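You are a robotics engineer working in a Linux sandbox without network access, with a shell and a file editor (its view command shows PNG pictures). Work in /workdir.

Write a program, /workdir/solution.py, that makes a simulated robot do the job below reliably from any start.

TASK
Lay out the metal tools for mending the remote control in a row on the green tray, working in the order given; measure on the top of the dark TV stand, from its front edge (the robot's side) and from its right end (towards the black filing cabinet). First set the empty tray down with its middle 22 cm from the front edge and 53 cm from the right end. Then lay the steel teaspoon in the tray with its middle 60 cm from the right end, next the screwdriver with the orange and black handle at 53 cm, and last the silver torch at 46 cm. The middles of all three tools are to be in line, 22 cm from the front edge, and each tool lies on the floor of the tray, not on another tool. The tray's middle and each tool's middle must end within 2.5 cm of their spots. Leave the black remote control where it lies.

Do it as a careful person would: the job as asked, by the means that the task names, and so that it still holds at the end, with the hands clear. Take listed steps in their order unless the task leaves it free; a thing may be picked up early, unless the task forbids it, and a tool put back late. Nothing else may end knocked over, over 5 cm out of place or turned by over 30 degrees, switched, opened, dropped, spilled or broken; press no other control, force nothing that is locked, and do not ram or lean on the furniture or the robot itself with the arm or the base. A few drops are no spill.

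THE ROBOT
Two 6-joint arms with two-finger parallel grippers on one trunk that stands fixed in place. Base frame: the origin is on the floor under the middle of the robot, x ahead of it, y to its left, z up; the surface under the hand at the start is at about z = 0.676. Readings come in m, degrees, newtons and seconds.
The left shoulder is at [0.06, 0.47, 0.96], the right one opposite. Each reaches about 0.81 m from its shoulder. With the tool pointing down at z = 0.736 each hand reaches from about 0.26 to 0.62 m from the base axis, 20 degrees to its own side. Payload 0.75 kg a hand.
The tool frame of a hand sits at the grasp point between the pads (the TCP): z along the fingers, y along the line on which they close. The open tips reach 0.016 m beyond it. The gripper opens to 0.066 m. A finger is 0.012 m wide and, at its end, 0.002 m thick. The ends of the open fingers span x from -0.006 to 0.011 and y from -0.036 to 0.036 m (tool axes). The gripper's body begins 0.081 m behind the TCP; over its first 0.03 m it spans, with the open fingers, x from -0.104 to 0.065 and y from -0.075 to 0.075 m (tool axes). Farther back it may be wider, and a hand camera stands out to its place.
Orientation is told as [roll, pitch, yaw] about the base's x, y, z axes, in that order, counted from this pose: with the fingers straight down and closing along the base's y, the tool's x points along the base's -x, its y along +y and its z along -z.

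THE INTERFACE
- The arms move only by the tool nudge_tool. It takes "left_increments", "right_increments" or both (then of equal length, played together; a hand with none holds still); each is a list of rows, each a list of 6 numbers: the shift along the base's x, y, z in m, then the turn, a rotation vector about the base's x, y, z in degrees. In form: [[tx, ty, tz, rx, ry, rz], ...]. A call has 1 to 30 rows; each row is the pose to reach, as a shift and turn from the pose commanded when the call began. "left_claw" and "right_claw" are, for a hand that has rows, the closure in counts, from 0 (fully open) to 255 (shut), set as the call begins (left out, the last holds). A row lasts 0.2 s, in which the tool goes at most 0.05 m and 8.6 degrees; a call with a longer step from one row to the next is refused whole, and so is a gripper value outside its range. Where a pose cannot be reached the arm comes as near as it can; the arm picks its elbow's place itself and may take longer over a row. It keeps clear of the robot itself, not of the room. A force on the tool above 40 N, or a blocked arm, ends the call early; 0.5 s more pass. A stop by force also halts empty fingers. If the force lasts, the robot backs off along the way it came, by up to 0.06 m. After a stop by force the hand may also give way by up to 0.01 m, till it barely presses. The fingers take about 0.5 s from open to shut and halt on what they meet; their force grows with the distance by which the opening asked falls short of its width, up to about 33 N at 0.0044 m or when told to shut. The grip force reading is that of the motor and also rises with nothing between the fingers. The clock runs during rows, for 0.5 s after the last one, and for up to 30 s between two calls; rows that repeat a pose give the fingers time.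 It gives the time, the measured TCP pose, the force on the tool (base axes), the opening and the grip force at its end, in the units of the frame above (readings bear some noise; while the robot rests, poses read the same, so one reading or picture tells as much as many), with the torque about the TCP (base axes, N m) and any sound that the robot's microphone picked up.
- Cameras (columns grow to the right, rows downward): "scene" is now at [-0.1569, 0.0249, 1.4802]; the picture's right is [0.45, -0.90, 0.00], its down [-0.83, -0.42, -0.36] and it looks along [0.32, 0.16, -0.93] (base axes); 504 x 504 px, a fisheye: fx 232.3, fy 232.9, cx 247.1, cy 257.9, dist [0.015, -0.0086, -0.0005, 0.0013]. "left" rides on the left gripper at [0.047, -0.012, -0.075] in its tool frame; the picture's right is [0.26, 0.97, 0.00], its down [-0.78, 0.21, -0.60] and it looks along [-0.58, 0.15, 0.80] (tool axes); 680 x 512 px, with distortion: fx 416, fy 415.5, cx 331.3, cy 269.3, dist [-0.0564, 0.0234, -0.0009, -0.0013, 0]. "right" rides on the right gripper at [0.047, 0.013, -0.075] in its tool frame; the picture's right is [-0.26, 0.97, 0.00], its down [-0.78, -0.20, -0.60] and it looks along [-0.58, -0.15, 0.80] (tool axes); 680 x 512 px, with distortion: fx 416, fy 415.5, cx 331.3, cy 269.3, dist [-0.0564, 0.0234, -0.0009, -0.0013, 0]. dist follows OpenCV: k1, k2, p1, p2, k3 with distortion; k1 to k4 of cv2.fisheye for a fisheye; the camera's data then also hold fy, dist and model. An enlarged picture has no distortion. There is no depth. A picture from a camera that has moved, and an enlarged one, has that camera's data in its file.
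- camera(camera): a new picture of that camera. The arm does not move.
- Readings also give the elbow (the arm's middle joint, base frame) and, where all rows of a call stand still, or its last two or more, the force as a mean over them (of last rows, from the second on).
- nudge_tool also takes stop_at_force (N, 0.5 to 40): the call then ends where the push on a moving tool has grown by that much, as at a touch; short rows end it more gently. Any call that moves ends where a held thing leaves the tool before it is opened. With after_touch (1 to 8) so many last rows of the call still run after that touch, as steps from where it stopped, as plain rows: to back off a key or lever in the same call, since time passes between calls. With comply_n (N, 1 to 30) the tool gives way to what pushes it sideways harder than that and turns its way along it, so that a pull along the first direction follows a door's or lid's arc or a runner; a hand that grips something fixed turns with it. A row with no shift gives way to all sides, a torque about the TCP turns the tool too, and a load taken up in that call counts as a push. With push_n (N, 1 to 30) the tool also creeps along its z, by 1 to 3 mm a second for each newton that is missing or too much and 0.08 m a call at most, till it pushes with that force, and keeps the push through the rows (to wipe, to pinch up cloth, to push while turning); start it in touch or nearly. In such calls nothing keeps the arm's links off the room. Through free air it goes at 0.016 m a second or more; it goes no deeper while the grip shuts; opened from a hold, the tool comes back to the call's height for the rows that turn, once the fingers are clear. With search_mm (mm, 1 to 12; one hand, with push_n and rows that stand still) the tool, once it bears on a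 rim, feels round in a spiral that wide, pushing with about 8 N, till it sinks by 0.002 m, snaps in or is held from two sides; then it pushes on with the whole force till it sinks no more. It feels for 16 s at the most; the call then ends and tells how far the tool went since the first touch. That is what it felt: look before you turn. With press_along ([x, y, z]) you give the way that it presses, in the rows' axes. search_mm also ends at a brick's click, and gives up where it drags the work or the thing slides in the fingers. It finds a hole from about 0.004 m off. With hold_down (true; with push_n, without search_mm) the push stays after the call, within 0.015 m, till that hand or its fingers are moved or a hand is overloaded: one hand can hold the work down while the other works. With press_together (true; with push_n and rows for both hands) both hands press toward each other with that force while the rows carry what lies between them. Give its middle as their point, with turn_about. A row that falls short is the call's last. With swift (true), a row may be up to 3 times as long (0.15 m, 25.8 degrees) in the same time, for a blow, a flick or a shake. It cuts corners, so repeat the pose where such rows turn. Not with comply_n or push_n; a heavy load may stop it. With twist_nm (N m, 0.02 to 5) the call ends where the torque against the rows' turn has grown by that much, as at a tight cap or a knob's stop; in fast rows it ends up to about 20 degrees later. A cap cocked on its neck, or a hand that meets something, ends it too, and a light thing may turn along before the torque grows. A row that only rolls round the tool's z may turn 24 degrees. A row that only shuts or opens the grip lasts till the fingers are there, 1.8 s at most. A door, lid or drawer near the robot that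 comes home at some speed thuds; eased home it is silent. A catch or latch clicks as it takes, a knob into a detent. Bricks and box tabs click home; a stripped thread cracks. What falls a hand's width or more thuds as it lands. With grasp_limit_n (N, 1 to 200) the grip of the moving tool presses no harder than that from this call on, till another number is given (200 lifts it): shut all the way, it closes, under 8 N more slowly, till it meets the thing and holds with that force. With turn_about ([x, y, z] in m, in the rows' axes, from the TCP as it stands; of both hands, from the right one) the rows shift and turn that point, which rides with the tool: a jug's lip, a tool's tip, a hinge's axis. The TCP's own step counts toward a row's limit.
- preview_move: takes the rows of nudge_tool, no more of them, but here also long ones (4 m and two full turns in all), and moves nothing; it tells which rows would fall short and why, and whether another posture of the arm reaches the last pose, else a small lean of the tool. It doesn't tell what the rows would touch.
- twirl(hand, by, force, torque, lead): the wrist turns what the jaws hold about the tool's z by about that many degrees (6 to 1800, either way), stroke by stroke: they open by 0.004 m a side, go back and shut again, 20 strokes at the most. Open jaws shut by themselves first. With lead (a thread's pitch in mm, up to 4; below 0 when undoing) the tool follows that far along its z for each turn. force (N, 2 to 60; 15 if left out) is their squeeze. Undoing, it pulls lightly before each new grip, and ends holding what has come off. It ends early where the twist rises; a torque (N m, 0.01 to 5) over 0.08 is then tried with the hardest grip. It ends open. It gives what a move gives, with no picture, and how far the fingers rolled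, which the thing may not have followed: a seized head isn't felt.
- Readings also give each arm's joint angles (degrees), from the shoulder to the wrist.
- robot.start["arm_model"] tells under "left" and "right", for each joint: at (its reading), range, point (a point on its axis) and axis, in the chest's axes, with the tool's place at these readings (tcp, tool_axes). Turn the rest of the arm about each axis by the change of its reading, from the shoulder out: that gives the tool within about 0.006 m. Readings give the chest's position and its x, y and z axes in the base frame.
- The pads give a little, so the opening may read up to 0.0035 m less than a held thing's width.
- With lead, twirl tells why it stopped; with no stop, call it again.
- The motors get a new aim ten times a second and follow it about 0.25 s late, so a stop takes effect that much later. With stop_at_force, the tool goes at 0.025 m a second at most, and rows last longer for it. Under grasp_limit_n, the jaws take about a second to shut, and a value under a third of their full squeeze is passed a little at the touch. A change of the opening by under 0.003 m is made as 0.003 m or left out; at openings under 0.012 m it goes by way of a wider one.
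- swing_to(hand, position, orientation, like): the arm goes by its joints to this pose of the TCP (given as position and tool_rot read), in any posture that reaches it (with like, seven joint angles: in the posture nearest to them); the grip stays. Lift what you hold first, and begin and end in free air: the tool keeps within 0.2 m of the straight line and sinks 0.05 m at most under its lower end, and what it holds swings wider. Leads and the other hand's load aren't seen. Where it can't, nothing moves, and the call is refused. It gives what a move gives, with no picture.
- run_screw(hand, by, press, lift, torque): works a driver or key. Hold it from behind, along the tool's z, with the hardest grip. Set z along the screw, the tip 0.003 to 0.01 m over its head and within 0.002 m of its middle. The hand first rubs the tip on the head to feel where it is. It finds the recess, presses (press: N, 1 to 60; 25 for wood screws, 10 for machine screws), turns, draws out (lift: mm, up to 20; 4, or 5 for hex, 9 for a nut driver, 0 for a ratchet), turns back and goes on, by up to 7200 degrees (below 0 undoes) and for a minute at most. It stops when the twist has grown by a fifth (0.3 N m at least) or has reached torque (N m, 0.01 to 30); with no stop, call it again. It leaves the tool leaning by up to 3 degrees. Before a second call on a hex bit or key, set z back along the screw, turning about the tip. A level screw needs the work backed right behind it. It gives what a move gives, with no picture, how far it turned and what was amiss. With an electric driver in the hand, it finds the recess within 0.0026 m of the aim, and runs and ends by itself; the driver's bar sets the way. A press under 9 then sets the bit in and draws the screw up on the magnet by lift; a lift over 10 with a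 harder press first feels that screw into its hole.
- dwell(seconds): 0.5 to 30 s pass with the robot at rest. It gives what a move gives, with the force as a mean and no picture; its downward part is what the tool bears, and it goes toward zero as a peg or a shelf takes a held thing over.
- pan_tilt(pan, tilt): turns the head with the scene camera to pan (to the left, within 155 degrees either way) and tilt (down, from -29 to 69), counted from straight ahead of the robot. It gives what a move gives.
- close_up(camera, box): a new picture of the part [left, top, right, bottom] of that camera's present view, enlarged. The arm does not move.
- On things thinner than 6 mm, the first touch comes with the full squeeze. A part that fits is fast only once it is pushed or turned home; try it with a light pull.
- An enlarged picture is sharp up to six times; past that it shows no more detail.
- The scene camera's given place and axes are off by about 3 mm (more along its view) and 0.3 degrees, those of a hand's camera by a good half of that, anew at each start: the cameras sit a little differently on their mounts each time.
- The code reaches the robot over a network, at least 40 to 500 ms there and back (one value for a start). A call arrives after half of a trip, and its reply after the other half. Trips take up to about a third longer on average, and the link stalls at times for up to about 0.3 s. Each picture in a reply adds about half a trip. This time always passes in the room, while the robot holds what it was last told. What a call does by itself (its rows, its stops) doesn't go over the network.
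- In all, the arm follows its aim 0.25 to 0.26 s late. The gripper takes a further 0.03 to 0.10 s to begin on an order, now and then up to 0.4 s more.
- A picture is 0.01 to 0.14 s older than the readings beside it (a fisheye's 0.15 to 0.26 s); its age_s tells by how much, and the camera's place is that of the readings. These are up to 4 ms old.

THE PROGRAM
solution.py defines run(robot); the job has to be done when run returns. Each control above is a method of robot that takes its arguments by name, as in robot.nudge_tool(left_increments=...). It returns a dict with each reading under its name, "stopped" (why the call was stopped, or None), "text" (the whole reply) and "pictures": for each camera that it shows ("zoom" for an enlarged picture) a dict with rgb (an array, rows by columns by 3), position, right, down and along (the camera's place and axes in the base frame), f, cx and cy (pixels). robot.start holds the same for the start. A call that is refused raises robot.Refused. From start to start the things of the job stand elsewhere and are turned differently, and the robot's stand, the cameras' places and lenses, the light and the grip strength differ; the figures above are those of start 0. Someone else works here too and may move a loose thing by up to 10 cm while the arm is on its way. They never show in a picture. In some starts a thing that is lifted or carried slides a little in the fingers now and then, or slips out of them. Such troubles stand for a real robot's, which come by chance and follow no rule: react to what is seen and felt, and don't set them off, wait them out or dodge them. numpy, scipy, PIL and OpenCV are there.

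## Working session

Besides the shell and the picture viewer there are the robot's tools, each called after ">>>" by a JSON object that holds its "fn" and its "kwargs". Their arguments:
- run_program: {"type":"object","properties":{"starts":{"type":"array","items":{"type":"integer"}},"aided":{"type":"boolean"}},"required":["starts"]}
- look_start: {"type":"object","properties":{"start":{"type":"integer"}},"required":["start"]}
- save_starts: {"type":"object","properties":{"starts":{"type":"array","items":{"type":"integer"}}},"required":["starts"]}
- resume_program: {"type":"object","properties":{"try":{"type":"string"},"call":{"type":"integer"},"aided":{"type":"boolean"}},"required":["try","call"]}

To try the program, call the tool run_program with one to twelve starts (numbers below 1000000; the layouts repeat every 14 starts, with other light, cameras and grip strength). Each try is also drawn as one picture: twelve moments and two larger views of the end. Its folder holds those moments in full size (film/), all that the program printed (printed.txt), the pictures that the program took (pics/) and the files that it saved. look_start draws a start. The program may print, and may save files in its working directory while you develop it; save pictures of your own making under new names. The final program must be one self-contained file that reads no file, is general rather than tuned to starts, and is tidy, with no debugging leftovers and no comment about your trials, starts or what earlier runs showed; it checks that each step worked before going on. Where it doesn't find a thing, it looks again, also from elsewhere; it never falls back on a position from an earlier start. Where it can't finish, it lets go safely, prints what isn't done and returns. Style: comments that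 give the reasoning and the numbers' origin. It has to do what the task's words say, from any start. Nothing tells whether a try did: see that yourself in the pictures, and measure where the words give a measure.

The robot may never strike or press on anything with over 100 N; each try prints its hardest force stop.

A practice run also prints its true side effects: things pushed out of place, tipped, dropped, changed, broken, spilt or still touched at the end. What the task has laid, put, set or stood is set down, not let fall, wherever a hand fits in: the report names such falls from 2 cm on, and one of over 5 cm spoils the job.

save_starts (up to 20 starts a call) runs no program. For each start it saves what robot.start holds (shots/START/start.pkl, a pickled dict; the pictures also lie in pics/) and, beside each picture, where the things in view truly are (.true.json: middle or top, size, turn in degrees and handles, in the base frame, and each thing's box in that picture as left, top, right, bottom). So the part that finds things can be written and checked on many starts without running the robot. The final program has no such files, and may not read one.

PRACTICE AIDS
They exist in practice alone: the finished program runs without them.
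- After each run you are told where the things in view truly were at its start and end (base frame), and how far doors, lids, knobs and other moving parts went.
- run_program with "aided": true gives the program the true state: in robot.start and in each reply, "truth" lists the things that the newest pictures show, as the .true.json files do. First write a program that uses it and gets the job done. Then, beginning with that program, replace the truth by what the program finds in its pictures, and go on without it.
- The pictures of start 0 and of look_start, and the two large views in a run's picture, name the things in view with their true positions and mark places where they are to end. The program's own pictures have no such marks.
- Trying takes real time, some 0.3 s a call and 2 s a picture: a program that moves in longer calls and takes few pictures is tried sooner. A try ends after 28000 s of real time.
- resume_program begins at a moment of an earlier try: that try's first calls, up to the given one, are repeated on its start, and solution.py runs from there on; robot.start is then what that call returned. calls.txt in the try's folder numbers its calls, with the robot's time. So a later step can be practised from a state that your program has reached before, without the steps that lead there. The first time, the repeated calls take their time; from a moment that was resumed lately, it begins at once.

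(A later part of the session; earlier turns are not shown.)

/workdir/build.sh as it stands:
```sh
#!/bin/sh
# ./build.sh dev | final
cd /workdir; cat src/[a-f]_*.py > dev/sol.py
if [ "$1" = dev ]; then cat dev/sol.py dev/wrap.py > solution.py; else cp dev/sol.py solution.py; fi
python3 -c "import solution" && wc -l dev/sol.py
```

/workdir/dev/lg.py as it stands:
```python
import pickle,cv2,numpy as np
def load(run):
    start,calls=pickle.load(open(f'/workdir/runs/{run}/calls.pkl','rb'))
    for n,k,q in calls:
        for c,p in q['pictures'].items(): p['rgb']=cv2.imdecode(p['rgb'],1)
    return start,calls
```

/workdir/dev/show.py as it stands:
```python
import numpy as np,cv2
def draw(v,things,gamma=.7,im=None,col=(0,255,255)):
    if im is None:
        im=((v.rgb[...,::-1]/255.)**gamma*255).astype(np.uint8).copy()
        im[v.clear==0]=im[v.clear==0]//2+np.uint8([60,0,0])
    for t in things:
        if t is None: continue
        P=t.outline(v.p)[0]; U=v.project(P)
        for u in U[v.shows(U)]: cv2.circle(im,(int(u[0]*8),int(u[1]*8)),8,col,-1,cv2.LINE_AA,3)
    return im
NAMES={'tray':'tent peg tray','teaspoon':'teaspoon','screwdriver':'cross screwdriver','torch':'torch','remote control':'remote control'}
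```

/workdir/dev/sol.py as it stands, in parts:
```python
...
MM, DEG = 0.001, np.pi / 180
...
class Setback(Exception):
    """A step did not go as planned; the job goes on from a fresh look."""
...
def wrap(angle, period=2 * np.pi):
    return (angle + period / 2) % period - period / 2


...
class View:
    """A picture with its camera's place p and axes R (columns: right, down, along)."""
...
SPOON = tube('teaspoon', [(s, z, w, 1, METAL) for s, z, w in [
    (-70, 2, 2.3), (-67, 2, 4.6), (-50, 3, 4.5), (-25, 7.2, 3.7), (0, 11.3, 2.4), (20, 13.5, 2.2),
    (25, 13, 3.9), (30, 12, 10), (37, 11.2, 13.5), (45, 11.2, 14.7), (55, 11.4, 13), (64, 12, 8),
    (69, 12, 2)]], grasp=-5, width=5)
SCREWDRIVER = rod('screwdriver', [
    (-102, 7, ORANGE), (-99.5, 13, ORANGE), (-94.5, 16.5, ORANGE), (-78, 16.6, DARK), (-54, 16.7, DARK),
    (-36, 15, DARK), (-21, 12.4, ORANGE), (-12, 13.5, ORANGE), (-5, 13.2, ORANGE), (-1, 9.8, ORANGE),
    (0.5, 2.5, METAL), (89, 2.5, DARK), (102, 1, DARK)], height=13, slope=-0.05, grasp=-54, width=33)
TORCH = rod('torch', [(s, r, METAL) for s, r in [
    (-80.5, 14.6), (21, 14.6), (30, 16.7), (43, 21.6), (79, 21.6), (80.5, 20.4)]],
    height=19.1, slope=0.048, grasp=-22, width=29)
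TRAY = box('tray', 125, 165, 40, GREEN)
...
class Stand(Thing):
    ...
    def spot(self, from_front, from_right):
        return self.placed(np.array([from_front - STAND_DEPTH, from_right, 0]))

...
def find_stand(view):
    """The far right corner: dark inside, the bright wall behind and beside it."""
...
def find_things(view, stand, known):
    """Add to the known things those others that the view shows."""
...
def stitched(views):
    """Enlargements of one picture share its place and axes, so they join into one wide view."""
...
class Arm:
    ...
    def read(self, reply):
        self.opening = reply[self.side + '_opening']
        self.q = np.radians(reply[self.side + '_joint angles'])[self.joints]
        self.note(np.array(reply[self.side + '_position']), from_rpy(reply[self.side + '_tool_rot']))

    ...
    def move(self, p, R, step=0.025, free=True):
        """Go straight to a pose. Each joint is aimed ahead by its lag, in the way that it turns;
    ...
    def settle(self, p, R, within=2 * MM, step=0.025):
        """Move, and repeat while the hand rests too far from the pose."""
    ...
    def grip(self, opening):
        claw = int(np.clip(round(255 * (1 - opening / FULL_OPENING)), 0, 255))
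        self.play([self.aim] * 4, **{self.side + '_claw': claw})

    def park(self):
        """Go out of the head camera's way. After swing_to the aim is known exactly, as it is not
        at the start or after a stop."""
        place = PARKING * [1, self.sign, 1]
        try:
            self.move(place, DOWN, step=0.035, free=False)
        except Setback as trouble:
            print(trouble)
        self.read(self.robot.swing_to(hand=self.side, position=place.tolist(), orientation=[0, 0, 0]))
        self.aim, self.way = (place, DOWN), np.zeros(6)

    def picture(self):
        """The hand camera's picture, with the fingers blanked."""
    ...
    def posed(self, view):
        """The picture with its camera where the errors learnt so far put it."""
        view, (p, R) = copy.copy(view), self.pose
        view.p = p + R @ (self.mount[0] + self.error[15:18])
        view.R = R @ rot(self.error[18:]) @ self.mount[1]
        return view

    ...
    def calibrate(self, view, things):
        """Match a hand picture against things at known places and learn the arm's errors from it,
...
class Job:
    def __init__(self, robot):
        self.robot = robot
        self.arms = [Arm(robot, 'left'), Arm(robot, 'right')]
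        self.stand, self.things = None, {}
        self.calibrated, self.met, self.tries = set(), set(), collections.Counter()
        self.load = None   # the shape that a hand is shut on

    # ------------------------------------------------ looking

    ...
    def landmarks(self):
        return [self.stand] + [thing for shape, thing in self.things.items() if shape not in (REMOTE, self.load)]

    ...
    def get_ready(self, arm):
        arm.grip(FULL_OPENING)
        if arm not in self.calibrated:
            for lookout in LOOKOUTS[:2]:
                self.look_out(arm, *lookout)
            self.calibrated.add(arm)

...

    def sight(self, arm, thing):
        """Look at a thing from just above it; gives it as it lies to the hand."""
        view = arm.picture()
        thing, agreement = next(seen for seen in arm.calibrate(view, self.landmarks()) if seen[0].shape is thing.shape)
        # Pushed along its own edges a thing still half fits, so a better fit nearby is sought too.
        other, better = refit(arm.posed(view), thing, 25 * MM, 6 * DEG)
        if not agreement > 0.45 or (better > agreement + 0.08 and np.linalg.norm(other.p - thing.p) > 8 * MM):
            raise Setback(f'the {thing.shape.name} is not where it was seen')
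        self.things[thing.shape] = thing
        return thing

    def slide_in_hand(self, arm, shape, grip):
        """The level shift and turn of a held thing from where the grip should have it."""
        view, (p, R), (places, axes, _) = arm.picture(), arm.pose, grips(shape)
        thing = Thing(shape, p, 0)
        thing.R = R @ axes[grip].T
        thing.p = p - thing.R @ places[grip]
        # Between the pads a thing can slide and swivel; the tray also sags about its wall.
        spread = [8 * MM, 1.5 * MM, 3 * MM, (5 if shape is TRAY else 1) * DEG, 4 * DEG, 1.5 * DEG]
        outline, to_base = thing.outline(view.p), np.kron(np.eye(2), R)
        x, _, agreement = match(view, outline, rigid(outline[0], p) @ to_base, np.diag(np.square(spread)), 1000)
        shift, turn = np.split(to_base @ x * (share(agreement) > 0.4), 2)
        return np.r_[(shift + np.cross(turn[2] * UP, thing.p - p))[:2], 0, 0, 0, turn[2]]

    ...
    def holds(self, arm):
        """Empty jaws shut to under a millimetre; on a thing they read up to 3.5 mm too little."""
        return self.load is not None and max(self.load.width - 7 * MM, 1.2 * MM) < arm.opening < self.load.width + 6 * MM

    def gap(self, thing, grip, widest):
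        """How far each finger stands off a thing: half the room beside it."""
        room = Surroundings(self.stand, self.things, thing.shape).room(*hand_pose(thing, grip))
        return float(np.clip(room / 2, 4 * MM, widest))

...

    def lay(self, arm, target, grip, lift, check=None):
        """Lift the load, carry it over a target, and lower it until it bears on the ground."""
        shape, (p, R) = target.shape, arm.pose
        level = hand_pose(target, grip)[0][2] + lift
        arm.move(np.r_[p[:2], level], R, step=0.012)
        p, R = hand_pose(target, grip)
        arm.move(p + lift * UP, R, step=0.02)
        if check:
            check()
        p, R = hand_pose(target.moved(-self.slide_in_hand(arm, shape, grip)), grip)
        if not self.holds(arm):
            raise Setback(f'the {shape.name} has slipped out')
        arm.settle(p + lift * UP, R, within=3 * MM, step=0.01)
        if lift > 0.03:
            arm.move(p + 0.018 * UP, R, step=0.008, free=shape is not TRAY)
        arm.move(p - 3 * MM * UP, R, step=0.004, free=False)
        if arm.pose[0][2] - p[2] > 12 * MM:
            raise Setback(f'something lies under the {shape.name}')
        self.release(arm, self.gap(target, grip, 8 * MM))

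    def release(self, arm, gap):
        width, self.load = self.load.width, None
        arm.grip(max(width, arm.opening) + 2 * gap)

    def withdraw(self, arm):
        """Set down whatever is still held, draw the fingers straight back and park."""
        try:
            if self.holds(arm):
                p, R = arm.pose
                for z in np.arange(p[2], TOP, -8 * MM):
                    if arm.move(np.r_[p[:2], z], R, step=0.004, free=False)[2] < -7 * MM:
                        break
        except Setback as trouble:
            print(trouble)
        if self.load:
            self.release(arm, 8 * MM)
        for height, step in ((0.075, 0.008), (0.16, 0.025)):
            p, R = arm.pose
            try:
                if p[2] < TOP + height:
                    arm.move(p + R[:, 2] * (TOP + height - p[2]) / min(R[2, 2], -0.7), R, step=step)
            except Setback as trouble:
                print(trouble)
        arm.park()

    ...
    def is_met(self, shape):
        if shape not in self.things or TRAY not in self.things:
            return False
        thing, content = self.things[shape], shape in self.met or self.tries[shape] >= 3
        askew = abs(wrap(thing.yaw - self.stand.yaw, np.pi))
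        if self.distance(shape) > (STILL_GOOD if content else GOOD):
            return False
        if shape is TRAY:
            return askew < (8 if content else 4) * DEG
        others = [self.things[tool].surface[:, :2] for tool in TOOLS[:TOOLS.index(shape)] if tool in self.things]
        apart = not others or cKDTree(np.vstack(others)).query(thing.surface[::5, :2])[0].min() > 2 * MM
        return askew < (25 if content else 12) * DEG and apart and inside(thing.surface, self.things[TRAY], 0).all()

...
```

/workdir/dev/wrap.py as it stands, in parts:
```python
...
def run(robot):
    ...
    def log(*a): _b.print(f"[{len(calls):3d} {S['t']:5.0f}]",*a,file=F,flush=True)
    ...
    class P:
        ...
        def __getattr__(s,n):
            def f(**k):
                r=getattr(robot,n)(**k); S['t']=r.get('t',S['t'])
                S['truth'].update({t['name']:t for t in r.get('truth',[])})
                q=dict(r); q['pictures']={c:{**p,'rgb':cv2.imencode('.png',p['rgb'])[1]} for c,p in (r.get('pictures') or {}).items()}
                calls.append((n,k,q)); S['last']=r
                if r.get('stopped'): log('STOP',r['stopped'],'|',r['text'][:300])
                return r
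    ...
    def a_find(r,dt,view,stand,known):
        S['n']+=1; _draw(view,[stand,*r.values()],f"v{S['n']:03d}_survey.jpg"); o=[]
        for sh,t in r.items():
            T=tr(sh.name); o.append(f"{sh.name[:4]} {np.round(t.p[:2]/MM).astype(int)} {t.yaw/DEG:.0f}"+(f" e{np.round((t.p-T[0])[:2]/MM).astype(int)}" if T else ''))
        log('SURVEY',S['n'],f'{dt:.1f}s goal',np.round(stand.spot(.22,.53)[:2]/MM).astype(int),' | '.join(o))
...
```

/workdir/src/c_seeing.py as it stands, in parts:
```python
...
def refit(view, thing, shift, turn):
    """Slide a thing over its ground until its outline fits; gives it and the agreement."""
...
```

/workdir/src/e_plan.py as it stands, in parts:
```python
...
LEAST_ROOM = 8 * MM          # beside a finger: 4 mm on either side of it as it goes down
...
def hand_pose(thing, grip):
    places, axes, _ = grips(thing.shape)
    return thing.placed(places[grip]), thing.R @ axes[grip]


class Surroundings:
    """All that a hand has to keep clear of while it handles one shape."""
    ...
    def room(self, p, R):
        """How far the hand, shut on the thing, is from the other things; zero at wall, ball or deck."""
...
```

```bash
cd /workdir; cat > dev/s3.py <<'E'
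# re-run the surveys of aided runs offline: python3 dev/s3.py run [every]
import sys,time; sys.path[:0]=['/workdir/dev']
from sol import *
from lg import load
from show import NAMES,draw
cv2.setNumThreads(1)
def surveys(run):
    s,c=load(run); T={}; i=0
    for i,(n,k,q) in enumerate(c):
        T.update({t['name']:t for t in q.get('truth',[])})
        if n=='close_up' and all(c[i-j][0]=='close_up' for j in (1,2)):
            yield i,stitched([View(c[i-j][2]['pictures']['zoom']) for j in (2,1,0)]),dict(T)
def one(a):
    run,i,v,T=a
    stand=find_stand(v); things=find_things(v,stand,{})
    g=np.array(T['tv stand top']['top'])+[-.005,.021,0]; e0=(stand.spot(.22,.53)-g)[:2]
    o=f'{run} {i:3d} goal{np.round(e0/MM).astype(int)}'
    for sh in (TRAY,SPOON,SCREWDRIVER,TORCH):
        t=things.get(sh); tt=T[NAMES[sh.name]]
        o+=f' | {sh.name[:4]} '+(f"{np.round(((t.p-tt['centre'])[:2]-e0)/MM).astype(int)} {wrap(t.yaw/DEG-tt['yaw'],180 if sh is TRAY else 360):.0f}" if t else 'MISSING')
    return o
if __name__=='__main__':
    import multiprocessing as mp
    jobs=[(r,*x) for r in sys.argv[2:] for x in list(surveys(r))[::-int(sys.argv[1])][::-1]]
    with mp.Pool(2) as P:
        for o in P.imap(one,jobs): print(o,flush=True)
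E
OMP_NUM_THREADS=1 python3 dev/s3.py 2 011_start1 011_start4; time python3 dev/p1.py
```

```text
011_start1  37 goal[9 2] | tray [-2 -2] -0 | teas [-4 -2] 0 | scre [-4 -2] -0 | torc [-3 -2] 0
011_start1  92 goal[9 2] | tray [-2 -1] 0 | teas [-4 -2] 0 | scre [-4 -2] -0 | torc [-3 -2] 0
011_start1 135 goal[9 2] | tray [-2 -1] -0 | teas [-4 -2] 0 | scre [-4 -1] 1 | torc [-3 -2] 0
011_start1 169 goal[9 2] | tray [-2 -1] -0 | teas [-4 -2] 0 | scre [-4 -1] 1 | torc [-1 -3] 1
011_start1 187 goal[9 2] | tray [-2 -1] -0 | teas [-4 -2] 0 | scre [-4 -1] 1 | torc [-1 -3] 1
011_start4   9 goal[0 4] | tray [ 0 -2] -0 | teas [-4 -3] -0 | scre [-5 -4] -1 | torc [-4 -4] 0
011_start4  76 goal[0 5] | tray [ 0 -2] -0 | teas [-4 -3] -0 | scre [-4 -4] -0 | torc [-4 -4] 0
011_start4 141 goal[0 4] | tray [ 0 -2] -0 | teas [-4 -3] -0 | scre [-5 -4] -1 | torc [-4 -4] 0
011_start4 185 goal[0 5] | tray [ 0 -2] -0 | teas [-4 -3] -0 | scre [-6 -3] -0 | torc [-4 -4] 0
011_start4 238 goal[0 4] | tray [-1 -3] -0 | teas [-3 -2] -0 | scre [-6 -2] -0 | torc [-4 -4] 0
011_start4 290 goal[0 5] | tray [-2 -3] -0 | teas [-2 -3] -0 | scre [-4 -4] -1 | torc [-4 -4] 0
011_start4 340 goal[0 4] | tray [-2 -3] -0 | teas [-2 -3] -0 | scre [-4 -4] -1 | torc [ 0 -4] -0
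0 True l:tray c0.5 h1 p-10 r00 ->0.52,0.10,0 | l:teas c0.9 h0 p-20 r00 ->0.52,0.17,0 | r:scre c12.0 h0 p-20 r22 ->0.52,-0.00,0 | l:scre c5.1 h0 p-20 r10 ->0.52,0.10,0 | r:torc c7.7 h0 p10 r00 ->0.34,-0.03,-90 2s | l:torc c5.3 h0 p-20 r01 ->0.52,0.03,0
1 True l:tray c2.3 h1 p-10 r00 ->0.47,0.00,0 | r:teas c2.5 h1 p0 r00 ->0.29,-0.04,-90 5s | l:teas c2.0 h0 p-20 r00 ->0.47,0.07,0 | r:scre c3.4 h0 p-10 r02 ->0.47,0.00,0 | r:torc c2.7 h0 p0 r02 ->0.47,-0.07,0
2 True r:scre c5.9 h0 p-10 r00 ->0.52,-0.17,0 | l:teas c5.4 h0 p-20 r00 ->0.58,0.40,-90 1s | l:tray c1.1 h1 p10 r00 ->0.42,0.05,0 | l:teas c1.6 h0 p-10 r00 ->0.42,0.12,0 | r:scre c4.9 h0 p-10 r02 ->0.42,0.05,0 | r:torc c3.0 h0 p0 r02 ->0.42,-0.02,0
3 True l:tray c2.1 h1 p-20 r00 ->0.52,0.00,0 | r:teas c5.0 h1 p0 r00 ->0.34,-0.07,-90 3s | l:teas c4.5 h0 p-30 r00 ->0.52,0.07,0 | r:scre c6.9 h0 p-20 r12 ->0.52,0.00,0 | r:torc c4.6 h0 p-10 r02 ->0.52,-0.07,0
4 True r:scre c5.2 h0 p-20 r00 ->0.57,-0.25,0 1s | r:teas c2.3 h1 p0 r00 ->0.29,-0.04,-90 3s | l:tray c2.8 h1 p-10 r00 ->0.47,0.00,0 | l:teas c2.0 h0 p-20 r00 ->0.47,0.07,0 | r:scre c3.4 h0 p-10 r02 ->0.47,0.00,0 | r:torc c2.0 h0 p-10 r02 ->0.47,-0.07,0
5 True l:tray c6.1 h6 p0 r00 ->0.42,0.00,0 | r:teas c3.5 h1 p0 r00 ->0.34,-0.04,-90 6s | l:teas c2.0 h0 p-20 r00 ->0.42,0.07,0 | r:scre c2.7 h0 p-10 r02 ->0.42,0.00,0 | r:torc c1.6 h0 p0 r00 ->0.42,-0.07,0
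6 True r:scre c36.5 h0 p-30 r02 ->0.36,-0.29,90 | l:tray c1.9 h1 p-10 r00 ->0.52,0.05,0 | r:teas c2.9 h1 p-10 r00 ->0.34,-0.02,-90 3s | l:teas c2.1 h0 p-20 r00 ->0.52,0.12,0 | r:scre c12.8 h0 p-20 r22 ->0.52,0.01,0 | l:scre c6.1 h0 p-20 r11 ->0.52,0.05,0 | r:torc c5.1 h0 p-20 r02 ->0.52,-0.02,0
7 True r:scre c5.2 h0 p-10 r00 ->0.52,-0.17,0 | l:teas c5.9 h0 p-30 r00 ->0.54,0.40,-90 1s | l:tray c6.1 h6 p0 r00 ->0.42,0.05,0 | l:teas c0.6 h0 p-10 r00 ->0.42,0.12,0 | r:scre c4.9 h0 p-10 r02 ->0.42,0.05,0 | r:torc c2.2 h0 p-10 r02 ->0.42,-0.02,0
8 True l:tray c3.4 h1 p-20 r00 ->0.52,0.00,0 | r:teas c4.8 h1 p0 r00 ->0.34,-0.07,-90 3s | l:teas c4.5 h0 p-30 r00 ->0.52,0.07,0 | r:scre c5.1 h0 p-20 r02 ->0.52,0.00,0 | r:torc c3.1 h0 p-20 r02 ->0.52,-0.07,0
9 True l:tray c0.7 h1 p0 r00 ->0.47,0.05,0 | r:teas c1.5 h1 p0 r00 ->0.29,-0.05,-90 5s | l:teas c1.2 h0 p-20 r00 ->0.47,0.12,0 | r:scre c9.2 h0 p-30 r12 ->0.47,0.05,0 | r:torc c3.6 h0 p-20 r02 ->0.47,-0.02,0
10 True r:scre c33.7 h0 p-20 r20 ->0.52,-0.15,0 2s | l:tray c0.4 h1 p-10 r00 ->0.52,0.10,0 | r:teas c2.6 h1 p-10 r00 ->0.34,-0.03,-90 4s | l:teas c1.5 h0 p-20 r00 ->0.52,0.17,0 | r:scre c10.2 h0 p-20 r02 ->0.52,-0.00,0 1s | l:scre c5.2 h0 p-20 r10 ->0.52,0.10,0 | r:torc c8.6 h0 p10 r00 ->0.34,-0.03,-90 2s | l:torc c5.3 h0 p-20 r01 ->0.52,0.03,0
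11 True r:scre c2.3 h0 p-10 r00 ->0.52,-0.25,0 1s | l:teas c6.7 h0 p-30 r00 ->0.58,0.35,-90 1s | l:tray c2.4 h1 p0 r00 ->0.42,0.00,0 | l:teas c2.3 h0 p-20 r00 ->0.42,0.07,0 | r:scre c2.0 h0 p-10 r02 ->0.42,0.00,0 | r:torc c2.0 h0 p0 r00 ->0.42,-0.07,0
12 True l:tray c2.4 h1 p-20 r00 ->0.52,0.00,0 | r:teas c4.8 h1 p0 r00 ->0.34,-0.07,-90 3s | l:teas c4.4 h0 p-30 r00 ->0.52,0.07,0 | r:scre c8.2 h0 p-20 r12 ->0.52,0.00,0 | r:torc c3.3 h0 p-20 r02 ->0.52,-0.07,0
13 True l:tray c3.3 h1 p-10 r00 ->0.52,0.00,0 | r:teas c4.6 h1 p-10 r00 ->0.34,-0.01,-90 3s | l:teas c3.5 h0 p-20 r01 ->0.52,0.07,0 | r:scre c6.6 h0 p-20 r22 ->0.52,0.00,0 | r:torc c3.0 h0 p-20 r02 ->0.52,-0.07,0
real	0m57.980s
user	0m57.875s
sys	0m0.051s
```

```bash
cd /workdir; cat > dev/ed.py <<'E'
def sub(f,a,b):
    f={'a':'a_geometry','b':'b_things','c':'c_seeing','d':'d_arm','e':'e_plan','f':'f_job'}.get(f,f); f=f if '.' in f else f'/workdir/src/{f}.py'
    s=open(f).read(); assert s.count(a)==1,(f,a,s.count(a)); open(f,'w').write(s.replace(a,b))
def between(f,a,b,new):
    f={'a':'a_geometry','b':'b_things','c':'c_seeing','d':'d_arm','e':'e_plan','f':'f_job'}.get(f,f); f=f if '.' in f else f'/workdir/src/{f}.py'
    s=open(f).read(); assert s.count(a)==1,(f,a,s.count(a)); i=s.index(a); j=s.index(b,i+1); open(f,'w').write(s[:i]+new+s[j:])
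E
python3 - <<'E'
import sys; sys.path.insert(0,'dev')
from ed import *
between('f',"    def sight(self","    def slide_in_hand",'''    def sight(self, arm, thing):
        """Look at a thing from just above it; gives it as it lies to the hand."""
        view = arm.picture()
        near, agreement = next(seen for seen in arm.calibrate(view, self.landmarks()) if seen[0].shape is thing.shape)
        # Pushed along its own edges a thing still half fits, so a better fit nearby is sought too.
        other, better = refit(arm.posed(view), near, 25 * MM, 6 * DEG)
        if better > agreement + 0.08 and np.linalg.norm(other.p - near.p) > 8 * MM:
            near, agreement = other, better
        if not agreement > 0.45:
            raise Setback(f'the {thing.shape.name} is not where it was seen')
        self.things[thing.shape] = near
        return near

''')
between('f',"    def gap(self","    def lay(self",'''    def room(self, thing, grip):
        return Surroundings(self.stand, self.things, thing.shape).room(*hand_pose(thing, grip))

    def gap(self, thing, grip, widest):
        """How far each finger stands off a thing: half the room beside it."""
        return float(np.clip(self.room(thing, grip) / 2, 4 * MM, widest))

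    def take(self, arm, thing, grip):
        """Come in along the fingers and shut them on the thing. Someone may move it meanwhile, so
        the hand looks at each stage and goes lower only when the thing has stayed where it was."""
        def above(height):
            p, R = hand_pose(thing, grip)
            return p + R[:, 2] * height / R[2, 2], R

        def has_stayed(within):
            nonlocal thing
            before, thing = thing, self.sight(arm, thing)
            return np.linalg.norm(thing.surface - before.surface, axis=1).mean() < within

        name = thing.shape.name
        self.get_ready(arm)
        for height in (0.13, 0.07):
            for _ in range(3):
                arm.move(*above(height), step=0.035)
                if has_stayed(8 * MM):
                    break
        if self.room(thing, grip) < LEAST_ROOM / 2:
            raise Setback(f'there is no room for the fingers beside the {name}')
        arm.grip(thing.shape.width + 2 * self.gap(thing, grip, 14 * MM))
        arm.settle(*above(0.04), step=0.01)
        for height in (0.018, 0):   # in two stages, so a finger that lands on something presses lightly
            if not has_stayed(4 * MM):
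                raise Setback(f'the {name} has moved')
            miss = arm.move(*above(height), step=0.005, free=height > 0)
            if np.linalg.norm(miss) > 8 * MM:
                raise Setback(f'the fingers met something above the {name}')
        self.load = thing.shape
        self.unsettled.add(thing.shape)
        arm.grip(0)
        if not self.holds(arm):
            self.release(arm, 14 * MM)
            raise Setback(f'the fingers did not get the {name}')
        return thing

''')
sub('f',"""        self.release(arm, self.gap(target, grip, 8 * MM))
""","""        if self.holds(arm):
            self.unsettled.discard(shape)
        self.release(arm, self.gap(target, grip, 8 * MM))
""")
sub('f',"""        self.load = None   # the shape that a hand is shut on
""","""        self.load = None         # the shape that a hand is shut on
        self.unsettled = set()   # taken and not set down since: what slips is laid again, wherever it lands
""")
sub('f',"""        if shape not in self.things or TRAY not in self.things:
            return False""","""        if shape not in self.things or TRAY not in self.things or shape in self.unsettled:
            return False""")
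sub('f',"""            except Setback as trouble:
                print(trouble)


def run""","""            except (Setback, self.robot.Refused) as trouble:
                print(trouble)


def run""")
sub('dev/wrap.py',"log('STOP',r['stopped'],'|',r['text'][:300])","log('STOP',r['stopped'][:70],[r[s+'_position'] for s in ('left','right')])")
sub('dev/wrap.py',"""o.append(f"{sh.name[:4]} {np.round(t.p[:2]/MM).astype(int)} {t.yaw/DEG:.0f}"+(f" e{np.round((t.p-T[0])[:2]/MM).astype(int)}" if T else ''))""","""o.append(f"{sh.name[:4]} {np.round(t.p[:2]/MM).astype(int)} {t.yaw/DEG:.0f}"+(f" e{np.round((t.p-T[0])[:2]/MM).astype(int)}"+(f" TILT{T[2]} z{T[0][2]}" if T[2] and T[2]>3 else '') if T else ''))""")
E
./build.sh dev
```

```text
1189 dev/sol.py
```

>>> {"fn": "run_program", "kwargs": {"starts": [0,2,3,5,6,7,8,9,10,11,12,13], "aided": true}}

```text
start 0: the program ran to its end; ended at 309 s after 179 calls; force stops 0; side effects: none; picture: runs/012_start0/film.png
truly, at the start (base frame, m): tent peg tray middle [0.494, 0.187, 0.696], turned 0.0 degrees; tv stand top top [0.523, 0.079, 0.676], turned -90.0 degrees; teaspoon middle [0.315, -0.016, 0.683], turned -90.0 degrees; cross screwdriver middle [0.593, -0.123, 0.691], turned 0.0 degrees; torch middle [0.476, -0.205, 0.698], turned 0.0 degrees; remote control middle [0.52, -0.301, 0.685], turned -90.0 degrees
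truly, at the end (base frame, m): tent peg tray middle [0.523, 0.1, 0.696], turned 0.0 degrees; tv stand top top [0.523, 0.079, 0.676], turned -90.0 degrees; teaspoon middle [0.527, 0.172, 0.687], turned -1.0 degrees; cross screwdriver middle [0.523, 0.102, 0.695], turned 0.0 degrees; torch middle [0.522, 0.029, 0.702], turned -1.0 degrees
left hand: tray to [0.5 0.1]
left hand: teaspoon to [0.5 0.2]
right hand: screwdriver to [0.5 0. ]
left hand: screwdriver to [0.5 0.1]
right hand: torch to [ 0.3 -0. ]
left hand: torch to [0.5 0. ]
Done: tray 5 mm off, teaspoon 7 mm off, screwdriver 4 mm off, torch 6 mm off.

start 2: the program ran to its end; ended at 249 s after 149 calls; force stops 0; side effects: none; picture: runs/012_start2/film.png
truly, at the start (base frame, m): tent peg tray middle [0.41, 0.28, 0.696], turned 0.0 degrees; tv stand top top [0.423, 0.029, 0.676], turned -90.0 degrees; teaspoon middle [0.296, -0.074, 0.683], turned -90.0 degrees; cross screwdriver middle [0.551, -0.157, 0.691], turned 0.0 degrees; torch middle [0.368, -0.248, 0.698], turned 0.0 degrees; remote control middle [0.42, -0.348, 0.685], turned -90.0 degrees
truly, at the end (base frame, m): tent peg tray middle [0.421, 0.054, 0.696], turned 0.0 degrees; tv stand top top [0.423, 0.029, 0.676], turned -90.0 degrees; teaspoon middle [0.617, 0.369, 0.683], turned -86.0 degrees; cross screwdriver middle [0.538, -0.352, 0.691], turned 91.0 degrees; torch middle [0.368, -0.248, 0.698], turned 0.0 degrees; exercise ball middle [0.411, 0.744, 0.894], turned -91.0 degrees; remote control middle [0.42, -0.348, 0.685], turned -90.0 degrees
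right hand: screwdriver to [ 0.5 -0.3]
left hand: teaspoon to [0.6 0.4]
left hand: tray to [0.4 0. ]
the left arm stopped: stopped in row 7 (left hand): the held thing left the tool; the commanded pose is now the measured one
left hand: tray to [0.4 0. ]
left hand: teaspoon to [0.4 0.1]
the teaspoon has moved
no way is found to bring the teaspoon to its spot
no way is found to bring the teaspoon to its spot
no way is found to bring the teaspoon to its spot
Not done: the teaspoon is not on its spot, the screwdriver is not on its spot, the torch is not on its spot.

start 3: the program ran to its end; ended at 295 s after 162 calls; force stops 0; side effects: spoon was dropped, not set down; teaspoon was let fall 6 cm into its place; picture: runs/012_start3/film.png
truly, at the start (base frame, m): tent peg tray middle [0.56, 0.136, 0.696], turned 0.0 degrees; tv stand top top [0.523, -0.021, 0.676], turned -90.0 degrees; teaspoon middle [0.336, -0.27, 0.683], turned -90.0 degrees; cross screwdriver middle [0.524, -0.31, 0.691], turned 0.0 degrees; torch middle [0.531, -0.376, 0.698], turned 0.0 degrees; remote control middle [0.482, -0.44, 0.685], turned -90.0 degrees
truly, at the end (base frame, m): tent peg tray middle [0.521, 0.002, 0.696], turned 0.0 degrees; tv stand top top [0.523, -0.021, 0.676], turned -90.0 degrees; teaspoon middle [0.381, -0.02, 0.683], turned -91.0 degrees; cross screwdriver middle [0.524, -0.31, 0.691], turned 0.0 degrees; torch middle [0.531, -0.376, 0.698], turned 0.0 degrees; exercise ball middle [0.52, 0.687, 0.894], turned -90.0 degrees; remote control middle [0.482, -0.44, 0.685], turned -90.0 degrees
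left hand: tray to [0.5 0. ]
right hand: teaspoon to [ 0.3 -0.1]
the right arm stopped: stopped in row 5 (right hand): the held thing left the tool; the commanded pose is now the measured one
right hand: teaspoon to [ 0.3 -0.1]
the teaspoon is not where it was seen
right hand: teaspoon to [ 0.3 -0. ]
the right arm stopped: stopped in row 7 (right hand): the held thing left the tool; the commanded pose is now the measured one
right hand: teaspoon to [ 0.3 -0.1]
left hand: teaspoon to [0.5 0.1]
the left arm stopped: stopped in row 7 (left hand): the held thing left the tool; the commanded pose is now the measured one
no way is found to bring the teaspoon to its spot
no way is found to bring the teaspoon to its spot
no way is found to bring the teaspoon to its spot
Not done: the teaspoon is not on its spot, the screwdriver is not on its spot, the torch is not on its spot.

start 5: the program ran to its end; ended at 254 s after 157 calls; force stops 0; side effects: none; picture: runs/012_start5/film.png
truly, at the start (base frame, m): tent peg tray middle [0.386, 0.122, 0.696], turned 0.0 degrees; tv stand top top [0.423, -0.021, 0.676], turned -90.0 degrees; teaspoon middle [0.274, -0.218, 0.683], turned -90.0 degrees; cross screwdriver middle [0.424, -0.229, 0.691], turned 0.0 degrees; torch middle [0.392, -0.37, 0.698], turned 0.0 degrees; remote control middle [0.42, -0.495, 0.685], turned -90.0 degrees
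truly, at the end (base frame, m): tent peg tray middle [0.424, -0.005, 0.696], turned 0.0 degrees; tv stand top top [0.423, -0.021, 0.676], turned -90.0 degrees; teaspoon middle [0.422, 0.062, 0.687], turned -178.0 degrees; cross screwdriver middle [0.426, -0.003, 0.695], turned 0.0 degrees; torch middle [0.426, -0.065, 0.702], turned 0.0 degrees; exercise ball middle [0.42, 0.687, 0.894], turned -90.0 degrees; remote control middle [0.42, -0.495, 0.685], turned -90.0 degrees
left hand: tray to [0.4 0. ]
right hand: teaspoon to [0.3 0. ]
left hand: teaspoon to [0.4 0.1]
right hand: screwdriver to [0.4 0. ]
right hand: torch to [ 0.4 -0.1]
Done: tray 11 mm off, teaspoon 14 mm off, screwdriver 8 mm off, torch 7 mm off.

start 6: the program ran to its end; ended at 389 s after 214 calls; force stops 0; side effects: none; picture: runs/012_start6/film.png
truly, at the start (base frame, m): tent peg tray middle [0.486, 0.299, 0.696], turned 0.0 degrees; tv stand top top [0.523, 0.029, 0.676], turned -90.0 degrees; teaspoon middle [0.398, -0.197, 0.683], turned -90.0 degrees; cross screwdriver middle [0.666, -0.148, 0.691], turned 0.0 degrees; torch middle [0.576, -0.242, 0.698], turned 0.0 degrees; remote control middle [0.52, -0.365, 0.685], turned -90.0 degrees
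truly, at the end (base frame, m): tent peg tray middle [0.519, 0.052, 0.696], turned -1.0 degrees; tv stand top top [0.523, 0.029, 0.676], turned -90.0 degrees; teaspoon middle [0.526, 0.119, 0.687], turned -2.0 degrees; cross screwdriver middle [0.521, 0.054, 0.695], turned -2.0 degrees; torch middle [0.522, -0.021, 0.702], turned 0.0 degrees; exercise ball middle [0.52, 0.737, 0.894], turned -90.0 degrees
right hand: screwdriver to [ 0.4 -0.3]
left hand: tray to [0.5 0.1]
right hand: teaspoon to [ 0.3 -0. ]
left hand: teaspoon to [0.5 0.1]
right hand: screwdriver to [0.5 0. ]
left hand: screwdriver to [0.5 0.1]
right hand: torch to [ 0.5 -0. ]
Done: tray 2 mm off, teaspoon 5 mm off, screwdriver 1 mm off, torch 4 mm off.

start 7: the program ran to its end; ended at 335 s after 218 calls; force stops 0; side effects: none; picture: runs/012_start7/film.png
truly, at the start (base frame, m): tent peg tray middle [0.386, 0.149, 0.696], turned 0.0 degrees; tv stand top top [0.423, 0.029, 0.676], turned -90.0 degrees; teaspoon middle [0.297, -0.138, 0.683], turned -90.0 degrees; cross screwdriver middle [0.498, -0.15, 0.691], turned 0.0 degrees; torch middle [0.469, -0.253, 0.698], turned 0.0 degrees; remote control middle [0.42, -0.334, 0.685], turned -90.0 degrees
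truly, at the end (base frame, m): tent peg tray middle [0.422, 0.041, 0.696], turned 0.0 degrees; tv stand top top [0.423, 0.029, 0.676], turned -90.0 degrees; teaspoon middle [0.427, 0.11, 0.687], turned -177.0 degrees; cross screwdriver middle [0.42, 0.038, 0.695], turned -2.0 degrees; torch middle [0.422, -0.016, 0.702], turned 0.0 degrees; exercise ball middle [0.42, 0.737, 0.894], turned -90.0 degrees; remote control middle [0.42, -0.334, 0.685], turned -90.0 degrees
right hand: screwdriver to [ 0.5 -0.2]
left hand: teaspoon to [0.5 0.4]
the left arm stopped: stopped in row 6 (left hand): the held thing left the tool; the commanded pose is now the measured one
left hand: teaspoon to [0.4 0.4]
left hand: tray to [0.4 0. ]
left hand: teaspoon to [0.4 0.1]
right hand: screwdriver to [0.4 0. ]
the screwdriver has moved
right hand: screwdriver to [0.4 0. ]
right hand: torch to [ 0.4 -0. ]
Done: tray 9 mm off, teaspoon 10 mm off, screwdriver 11 mm off, torch 5 mm off.

start 8: the program ran to its end; ended at 282 s after 158 calls; force stops 0; side effects: none; picture: runs/012_start8/film.png
truly, at the start (base frame, m): tent peg tray middle [0.504, 0.263, 0.696], turned 0.0 degrees; tv stand top top [0.523, -0.021, 0.676], turned -90.0 degrees; teaspoon middle [0.313, -0.19, 0.683], turned -90.0 degrees; cross screwdriver middle [0.57, -0.233, 0.691], turned 0.0 degrees; torch middle [0.578, -0.3, 0.698], turned 0.0 degrees; remote control middle [0.551, -0.44, 0.685], turned -90.0 degrees
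truly, at the end (base frame, m): tent peg tray middle [0.52, 0.003, 0.696], turned 0.0 degrees; tv stand top top [0.523, -0.021, 0.676], turned -90.0 degrees; teaspoon middle [0.521, 0.068, 0.687], turned -1.0 degrees; cross screwdriver middle [0.518, 0.008, 0.695], turned -1.0 degrees; torch middle [0.516, -0.062, 0.702], turned 0.0 degrees; exercise ball middle [0.52, 0.687, 0.894], turned -90.0 degrees
left hand: tray to [ 0.5 -0. ]
right hand: teaspoon to [ 0.3 -0.1]
left hand: teaspoon to [0.5 0.1]
right hand: screwdriver to [ 0.5 -0. ]
right hand: torch to [ 0.5 -0.1]
Done: tray 2 mm off, teaspoon 4 mm off, screwdriver 6 mm off, torch 6 mm off.

start 9: the program ran to its end; ended at 995 s after 531 calls; force stops 0; side effects: none; picture: runs/012_start9/film.png
truly, at the start (base frame, m): tent peg tray middle [0.434, 0.173, 0.696], turned 0.0 degrees; tv stand top top [0.473, 0.029, 0.676], turned -90.0 degrees; teaspoon middle [0.361, -0.281, 0.683], turned -90.0 degrees; cross screwdriver middle [0.54, -0.195, 0.691], turned 0.0 degrees; torch middle [0.586, -0.346, 0.698], turned 0.0 degrees; remote control middle [0.47, -0.462, 0.685], turned -90.0 degrees
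truly, at the end (base frame, m): tent peg tray middle [0.435, 0.163, 0.696], turned 10.0 degrees; tv stand top top [0.473, 0.029, 0.676], turned -90.0 degrees; teaspoon middle [0.424, 0.23, 0.687], turned 9.0 degrees; cross screwdriver middle [0.433, 0.165, 0.695], turned 8.0 degrees; torch middle [0.587, -0.345, 0.698], turned 0.0 degrees; exercise ball middle [0.47, 0.737, 0.894], turned -90.0 degrees; remote control middle [0.47, -0.462, 0.685], turned -90.0 degrees
left hand: tray to [0.5 0.1]
right hand: teaspoon to [ 0.3 -0. ]
left hand: teaspoon to [0.5 0.1]
right hand: screwdriver to [0.5 0.1]
right hand: torch to [ 0.5 -0. ]
the tray is not where it was seen
left hand: tray to [0.5 0.1]
the tray is not where it was seen
left hand: tray to [0.5 0.1]
the tray is not where it was seen
left hand: tray to [0.5 0.1]
the tray is not where it was seen
left hand: tray to [0.5 0.1]
the tray is not where it was seen
left hand: tray to [0.5 0.1]
the tray is not where it was seen
left hand: tray to [0.5 0.1]
the tray is not where it was seen
left hand: tray to [0.5 0.1]
the tray is not where it was seen
left hand: tray to [0.5 0.1]
the tray is not where it was seen
left hand: tray to [0.5 0.1]
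the tray is not where it was seen
left hand: tray to [0.5 0.1]
the tray is not where it was seen
left hand: tray to [0.5 0.1]
the tray is not where it was seen
left hand: tray to [0.5 0.1]
the tray is not where it was seen
left hand: tray to [0.5 0.1]
the tray is not where it was seen
left hand: tray to [0.5 0.1]
the tray is not where it was seen
left hand: tray to [0.5 0.1]
the tray is not where it was seen
left hand: tray to [0.5 0.1]
the tray is not where it was seen
left hand: tray to [0.5 0.1]
the tray is not where it was seen
left hand: tray to [0.5 0.1]
the tray is not where it was seen
left hand: tray to [0.5 0.1]
the tray is not where it was seen
left hand: tray to [0.5 0.1]
the tray is not where it was seen
left hand: tray to [0.5 0.1]
the tray is not where it was seen
left hand: tray to [0.5 0.1]
the tray is not where it was seen
left hand: tray to [0.5 0.1]
the tray is not where it was seen
left hand: tray to [0.5 0.1]
the tray is not where it was seen
left hand: tray to [0.5 0.1]
the tray is not where it was seen
Not done: the tray is not on its spot, the teaspoon is not on its spot, the screwdriver is not on its spot, the torch is not on its spot.

start 10: the program ran to its end; ended at 395 s after 243 calls; force stops 0; side effects: none; picture: runs/012_start10/film.png
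truly, at the start (base frame, m): tent peg tray middle [0.486, 0.169, 0.696], turned 0.0 degrees; tv stand top top [0.523, 0.079, 0.676], turned -90.0 degrees; teaspoon middle [0.36, -0.238, 0.683], turned -90.0 degrees; cross screwdriver middle [0.595, -0.104, 0.691], turned 0.0 degrees; torch middle [0.504, -0.276, 0.698], turned 0.0 degrees; remote control middle [0.556, -0.34, 0.685], turned -90.0 degrees
truly, at the end (base frame, m): tent peg tray middle [0.525, 0.099, 0.696], turned 0.0 degrees; tv stand top top [0.523, 0.079, 0.676], turned -90.0 degrees; teaspoon middle [0.529, 0.169, 0.687], turned -1.0 degrees; cross screwdriver middle [0.525, 0.099, 0.695], turned -1.0 degrees; torch middle [0.524, 0.025, 0.702], turned -2.0 degrees
right hand: screwdriver to [ 0.5 -0.2]
left hand: tray to [0.5 0.1]
right hand: teaspoon to [ 0.3 -0. ]
left hand: teaspoon to [0.5 0.2]
right hand: screwdriver to [ 0.5 -0. ]
left hand: screwdriver to [0.5 0.1]
right hand: torch to [ 0.3 -0. ]
left hand: torch to [0.5 0. ]
Done: tray 5 mm off, teaspoon 7 mm off, screwdriver 3 mm off, torch 7 mm off.

start 11: the program ran to its end; ended at 398 s after 255 calls; force stops 0; side effects: gym ball was pushed out of place; picture: runs/012_start11/film.png
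truly, at the start (base frame, m): tent peg tray middle [0.392, 0.264, 0.696], turned 0.0 degrees; tv stand top top [0.423, -0.021, 0.676], turned -90.0 degrees; teaspoon middle [0.295, -0.104, 0.683], turned -90.0 degrees; cross screwdriver middle [0.538, -0.201, 0.691], turned 0.0 degrees; torch middle [0.443, -0.323, 0.698], turned 0.0 degrees; remote control middle [0.42, -0.388, 0.685], turned -90.0 degrees
truly, at the end (base frame, m): tent peg tray middle [0.424, -0.002, 0.696], turned 0.0 degrees; tv stand top top [0.423, -0.021, 0.676], turned -90.0 degrees; teaspoon middle [0.424, 0.069, 0.687], turned 2.0 degrees; cross screwdriver middle [0.42, 0.006, 0.695], turned -1.0 degrees; torch middle [0.424, -0.063, 0.702], turned 0.0 degrees; exercise ball middle [0.374, 0.715, 0.894], turned -94.0 degrees; remote control middle [0.42, -0.388, 0.685], turned -90.0 degrees
right hand: screwdriver to [ 0.5 -0.3]
left hand: teaspoon to [0.6 0.3]
left hand: tray to [ 0.4 -0. ]
the left arm stopped: stopped in row 5 (left hand): the held thing left the tool; the commanded pose is now the measured one
left hand: tray to [ 0.4 -0. ]
the left arm stopped: stopped in row 10 (left hand): the held thing left the tool; the commanded pose is now the measured one
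left hand: tray to [ 0.4 -0. ]
left hand: teaspoon to [0.4 0.1]
left hand: teaspoon to [0.4 0.1]
right hand: screwdriver to [ 0.4 -0. ]
right hand: torch to [ 0.4 -0.1]
Done: tray 3 mm off, teaspoon 2 mm off, screwdriver 7 mm off, torch 8 mm off.

start 12: the program ran to its end; ended at 311 s after 159 calls; force stops 0; side effects: none; picture: runs/012_start12/film.png
truly, at the start (base frame, m): tent peg tray middle [0.546, 0.215, 0.696], turned 0.0 degrees; tv stand top top [0.523, -0.021, 0.676], turned -90.0 degrees; teaspoon middle [0.331, -0.195, 0.683], turned -90.0 degrees; cross screwdriver middle [0.575, -0.253, 0.691], turned 0.0 degrees; torch middle [0.568, -0.304, 0.698], turned 0.0 degrees; remote control middle [0.52, -0.395, 0.685], turned -90.0 degrees
truly, at the end (base frame, m): tent peg tray middle [0.52, 0.0, 0.696], turned 0.0 degrees; tv stand top top [0.523, -0.021, 0.676], turned -90.0 degrees; teaspoon middle [0.52, 0.072, 0.687], turned -2.0 degrees; cross screwdriver middle [0.517, 0.003, 0.695], turned -2.0 degrees; torch middle [0.516, -0.06, 0.702], turned -1.0 degrees; exercise ball middle [0.52, 0.687, 0.894], turned -90.0 degrees
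left hand: tray to [ 0.5 -0. ]
right hand: teaspoon to [ 0.3 -0.1]
left hand: teaspoon to [0.5 0.1]
right hand: screwdriver to [ 0.5 -0. ]
right hand: torch to [ 0.5 -0.1]
Done: tray 4 mm off, teaspoon 2 mm off, screwdriver 2 mm off, torch 7 mm off.

start 13: the program ran to its end; ended at 280 s after 156 calls; force stops 0; side effects: none; picture: runs/012_start13/film.png
truly, at the start (base frame, m): tent peg tray middle [0.489, 0.204, 0.696], turned 0.0 degrees; tv stand top top [0.523, -0.021, 0.676], turned -90.0 degrees; teaspoon middle [0.347, -0.132, 0.683], turned -90.0 degrees; cross screwdriver middle [0.637, -0.216, 0.691], turned 0.0 degrees; torch middle [0.591, -0.304, 0.698], turned 0.0 degrees; remote control middle [0.482, -0.44, 0.685], turned -90.0 degrees
truly, at the end (base frame, m): tent peg tray middle [0.526, 0.005, 0.696], turned 0.0 degrees; tv stand top top [0.523, -0.021, 0.676], turned -90.0 degrees; teaspoon middle [0.528, 0.066, 0.687], turned -2.0 degrees; cross screwdriver middle [0.522, 0.003, 0.695], turned -1.0 degrees; torch middle [0.521, -0.059, 0.702], turned 0.0 degrees; exercise ball middle [0.52, 0.687, 0.894], turned -90.0 degrees; remote control middle [0.482, -0.44, 0.685], turned -90.0 degrees
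left hand: tray to [ 0.5 -0. ]
right hand: teaspoon to [ 0.3 -0. ]
left hand: teaspoon to [0.5 0.1]
right hand: screwdriver to [ 0.5 -0. ]
right hand: torch to [ 0.5 -0.1]
Done: tray 7 mm off, teaspoon 10 mm off, screwdriver 3 mm off, torch 9 mm off.
```

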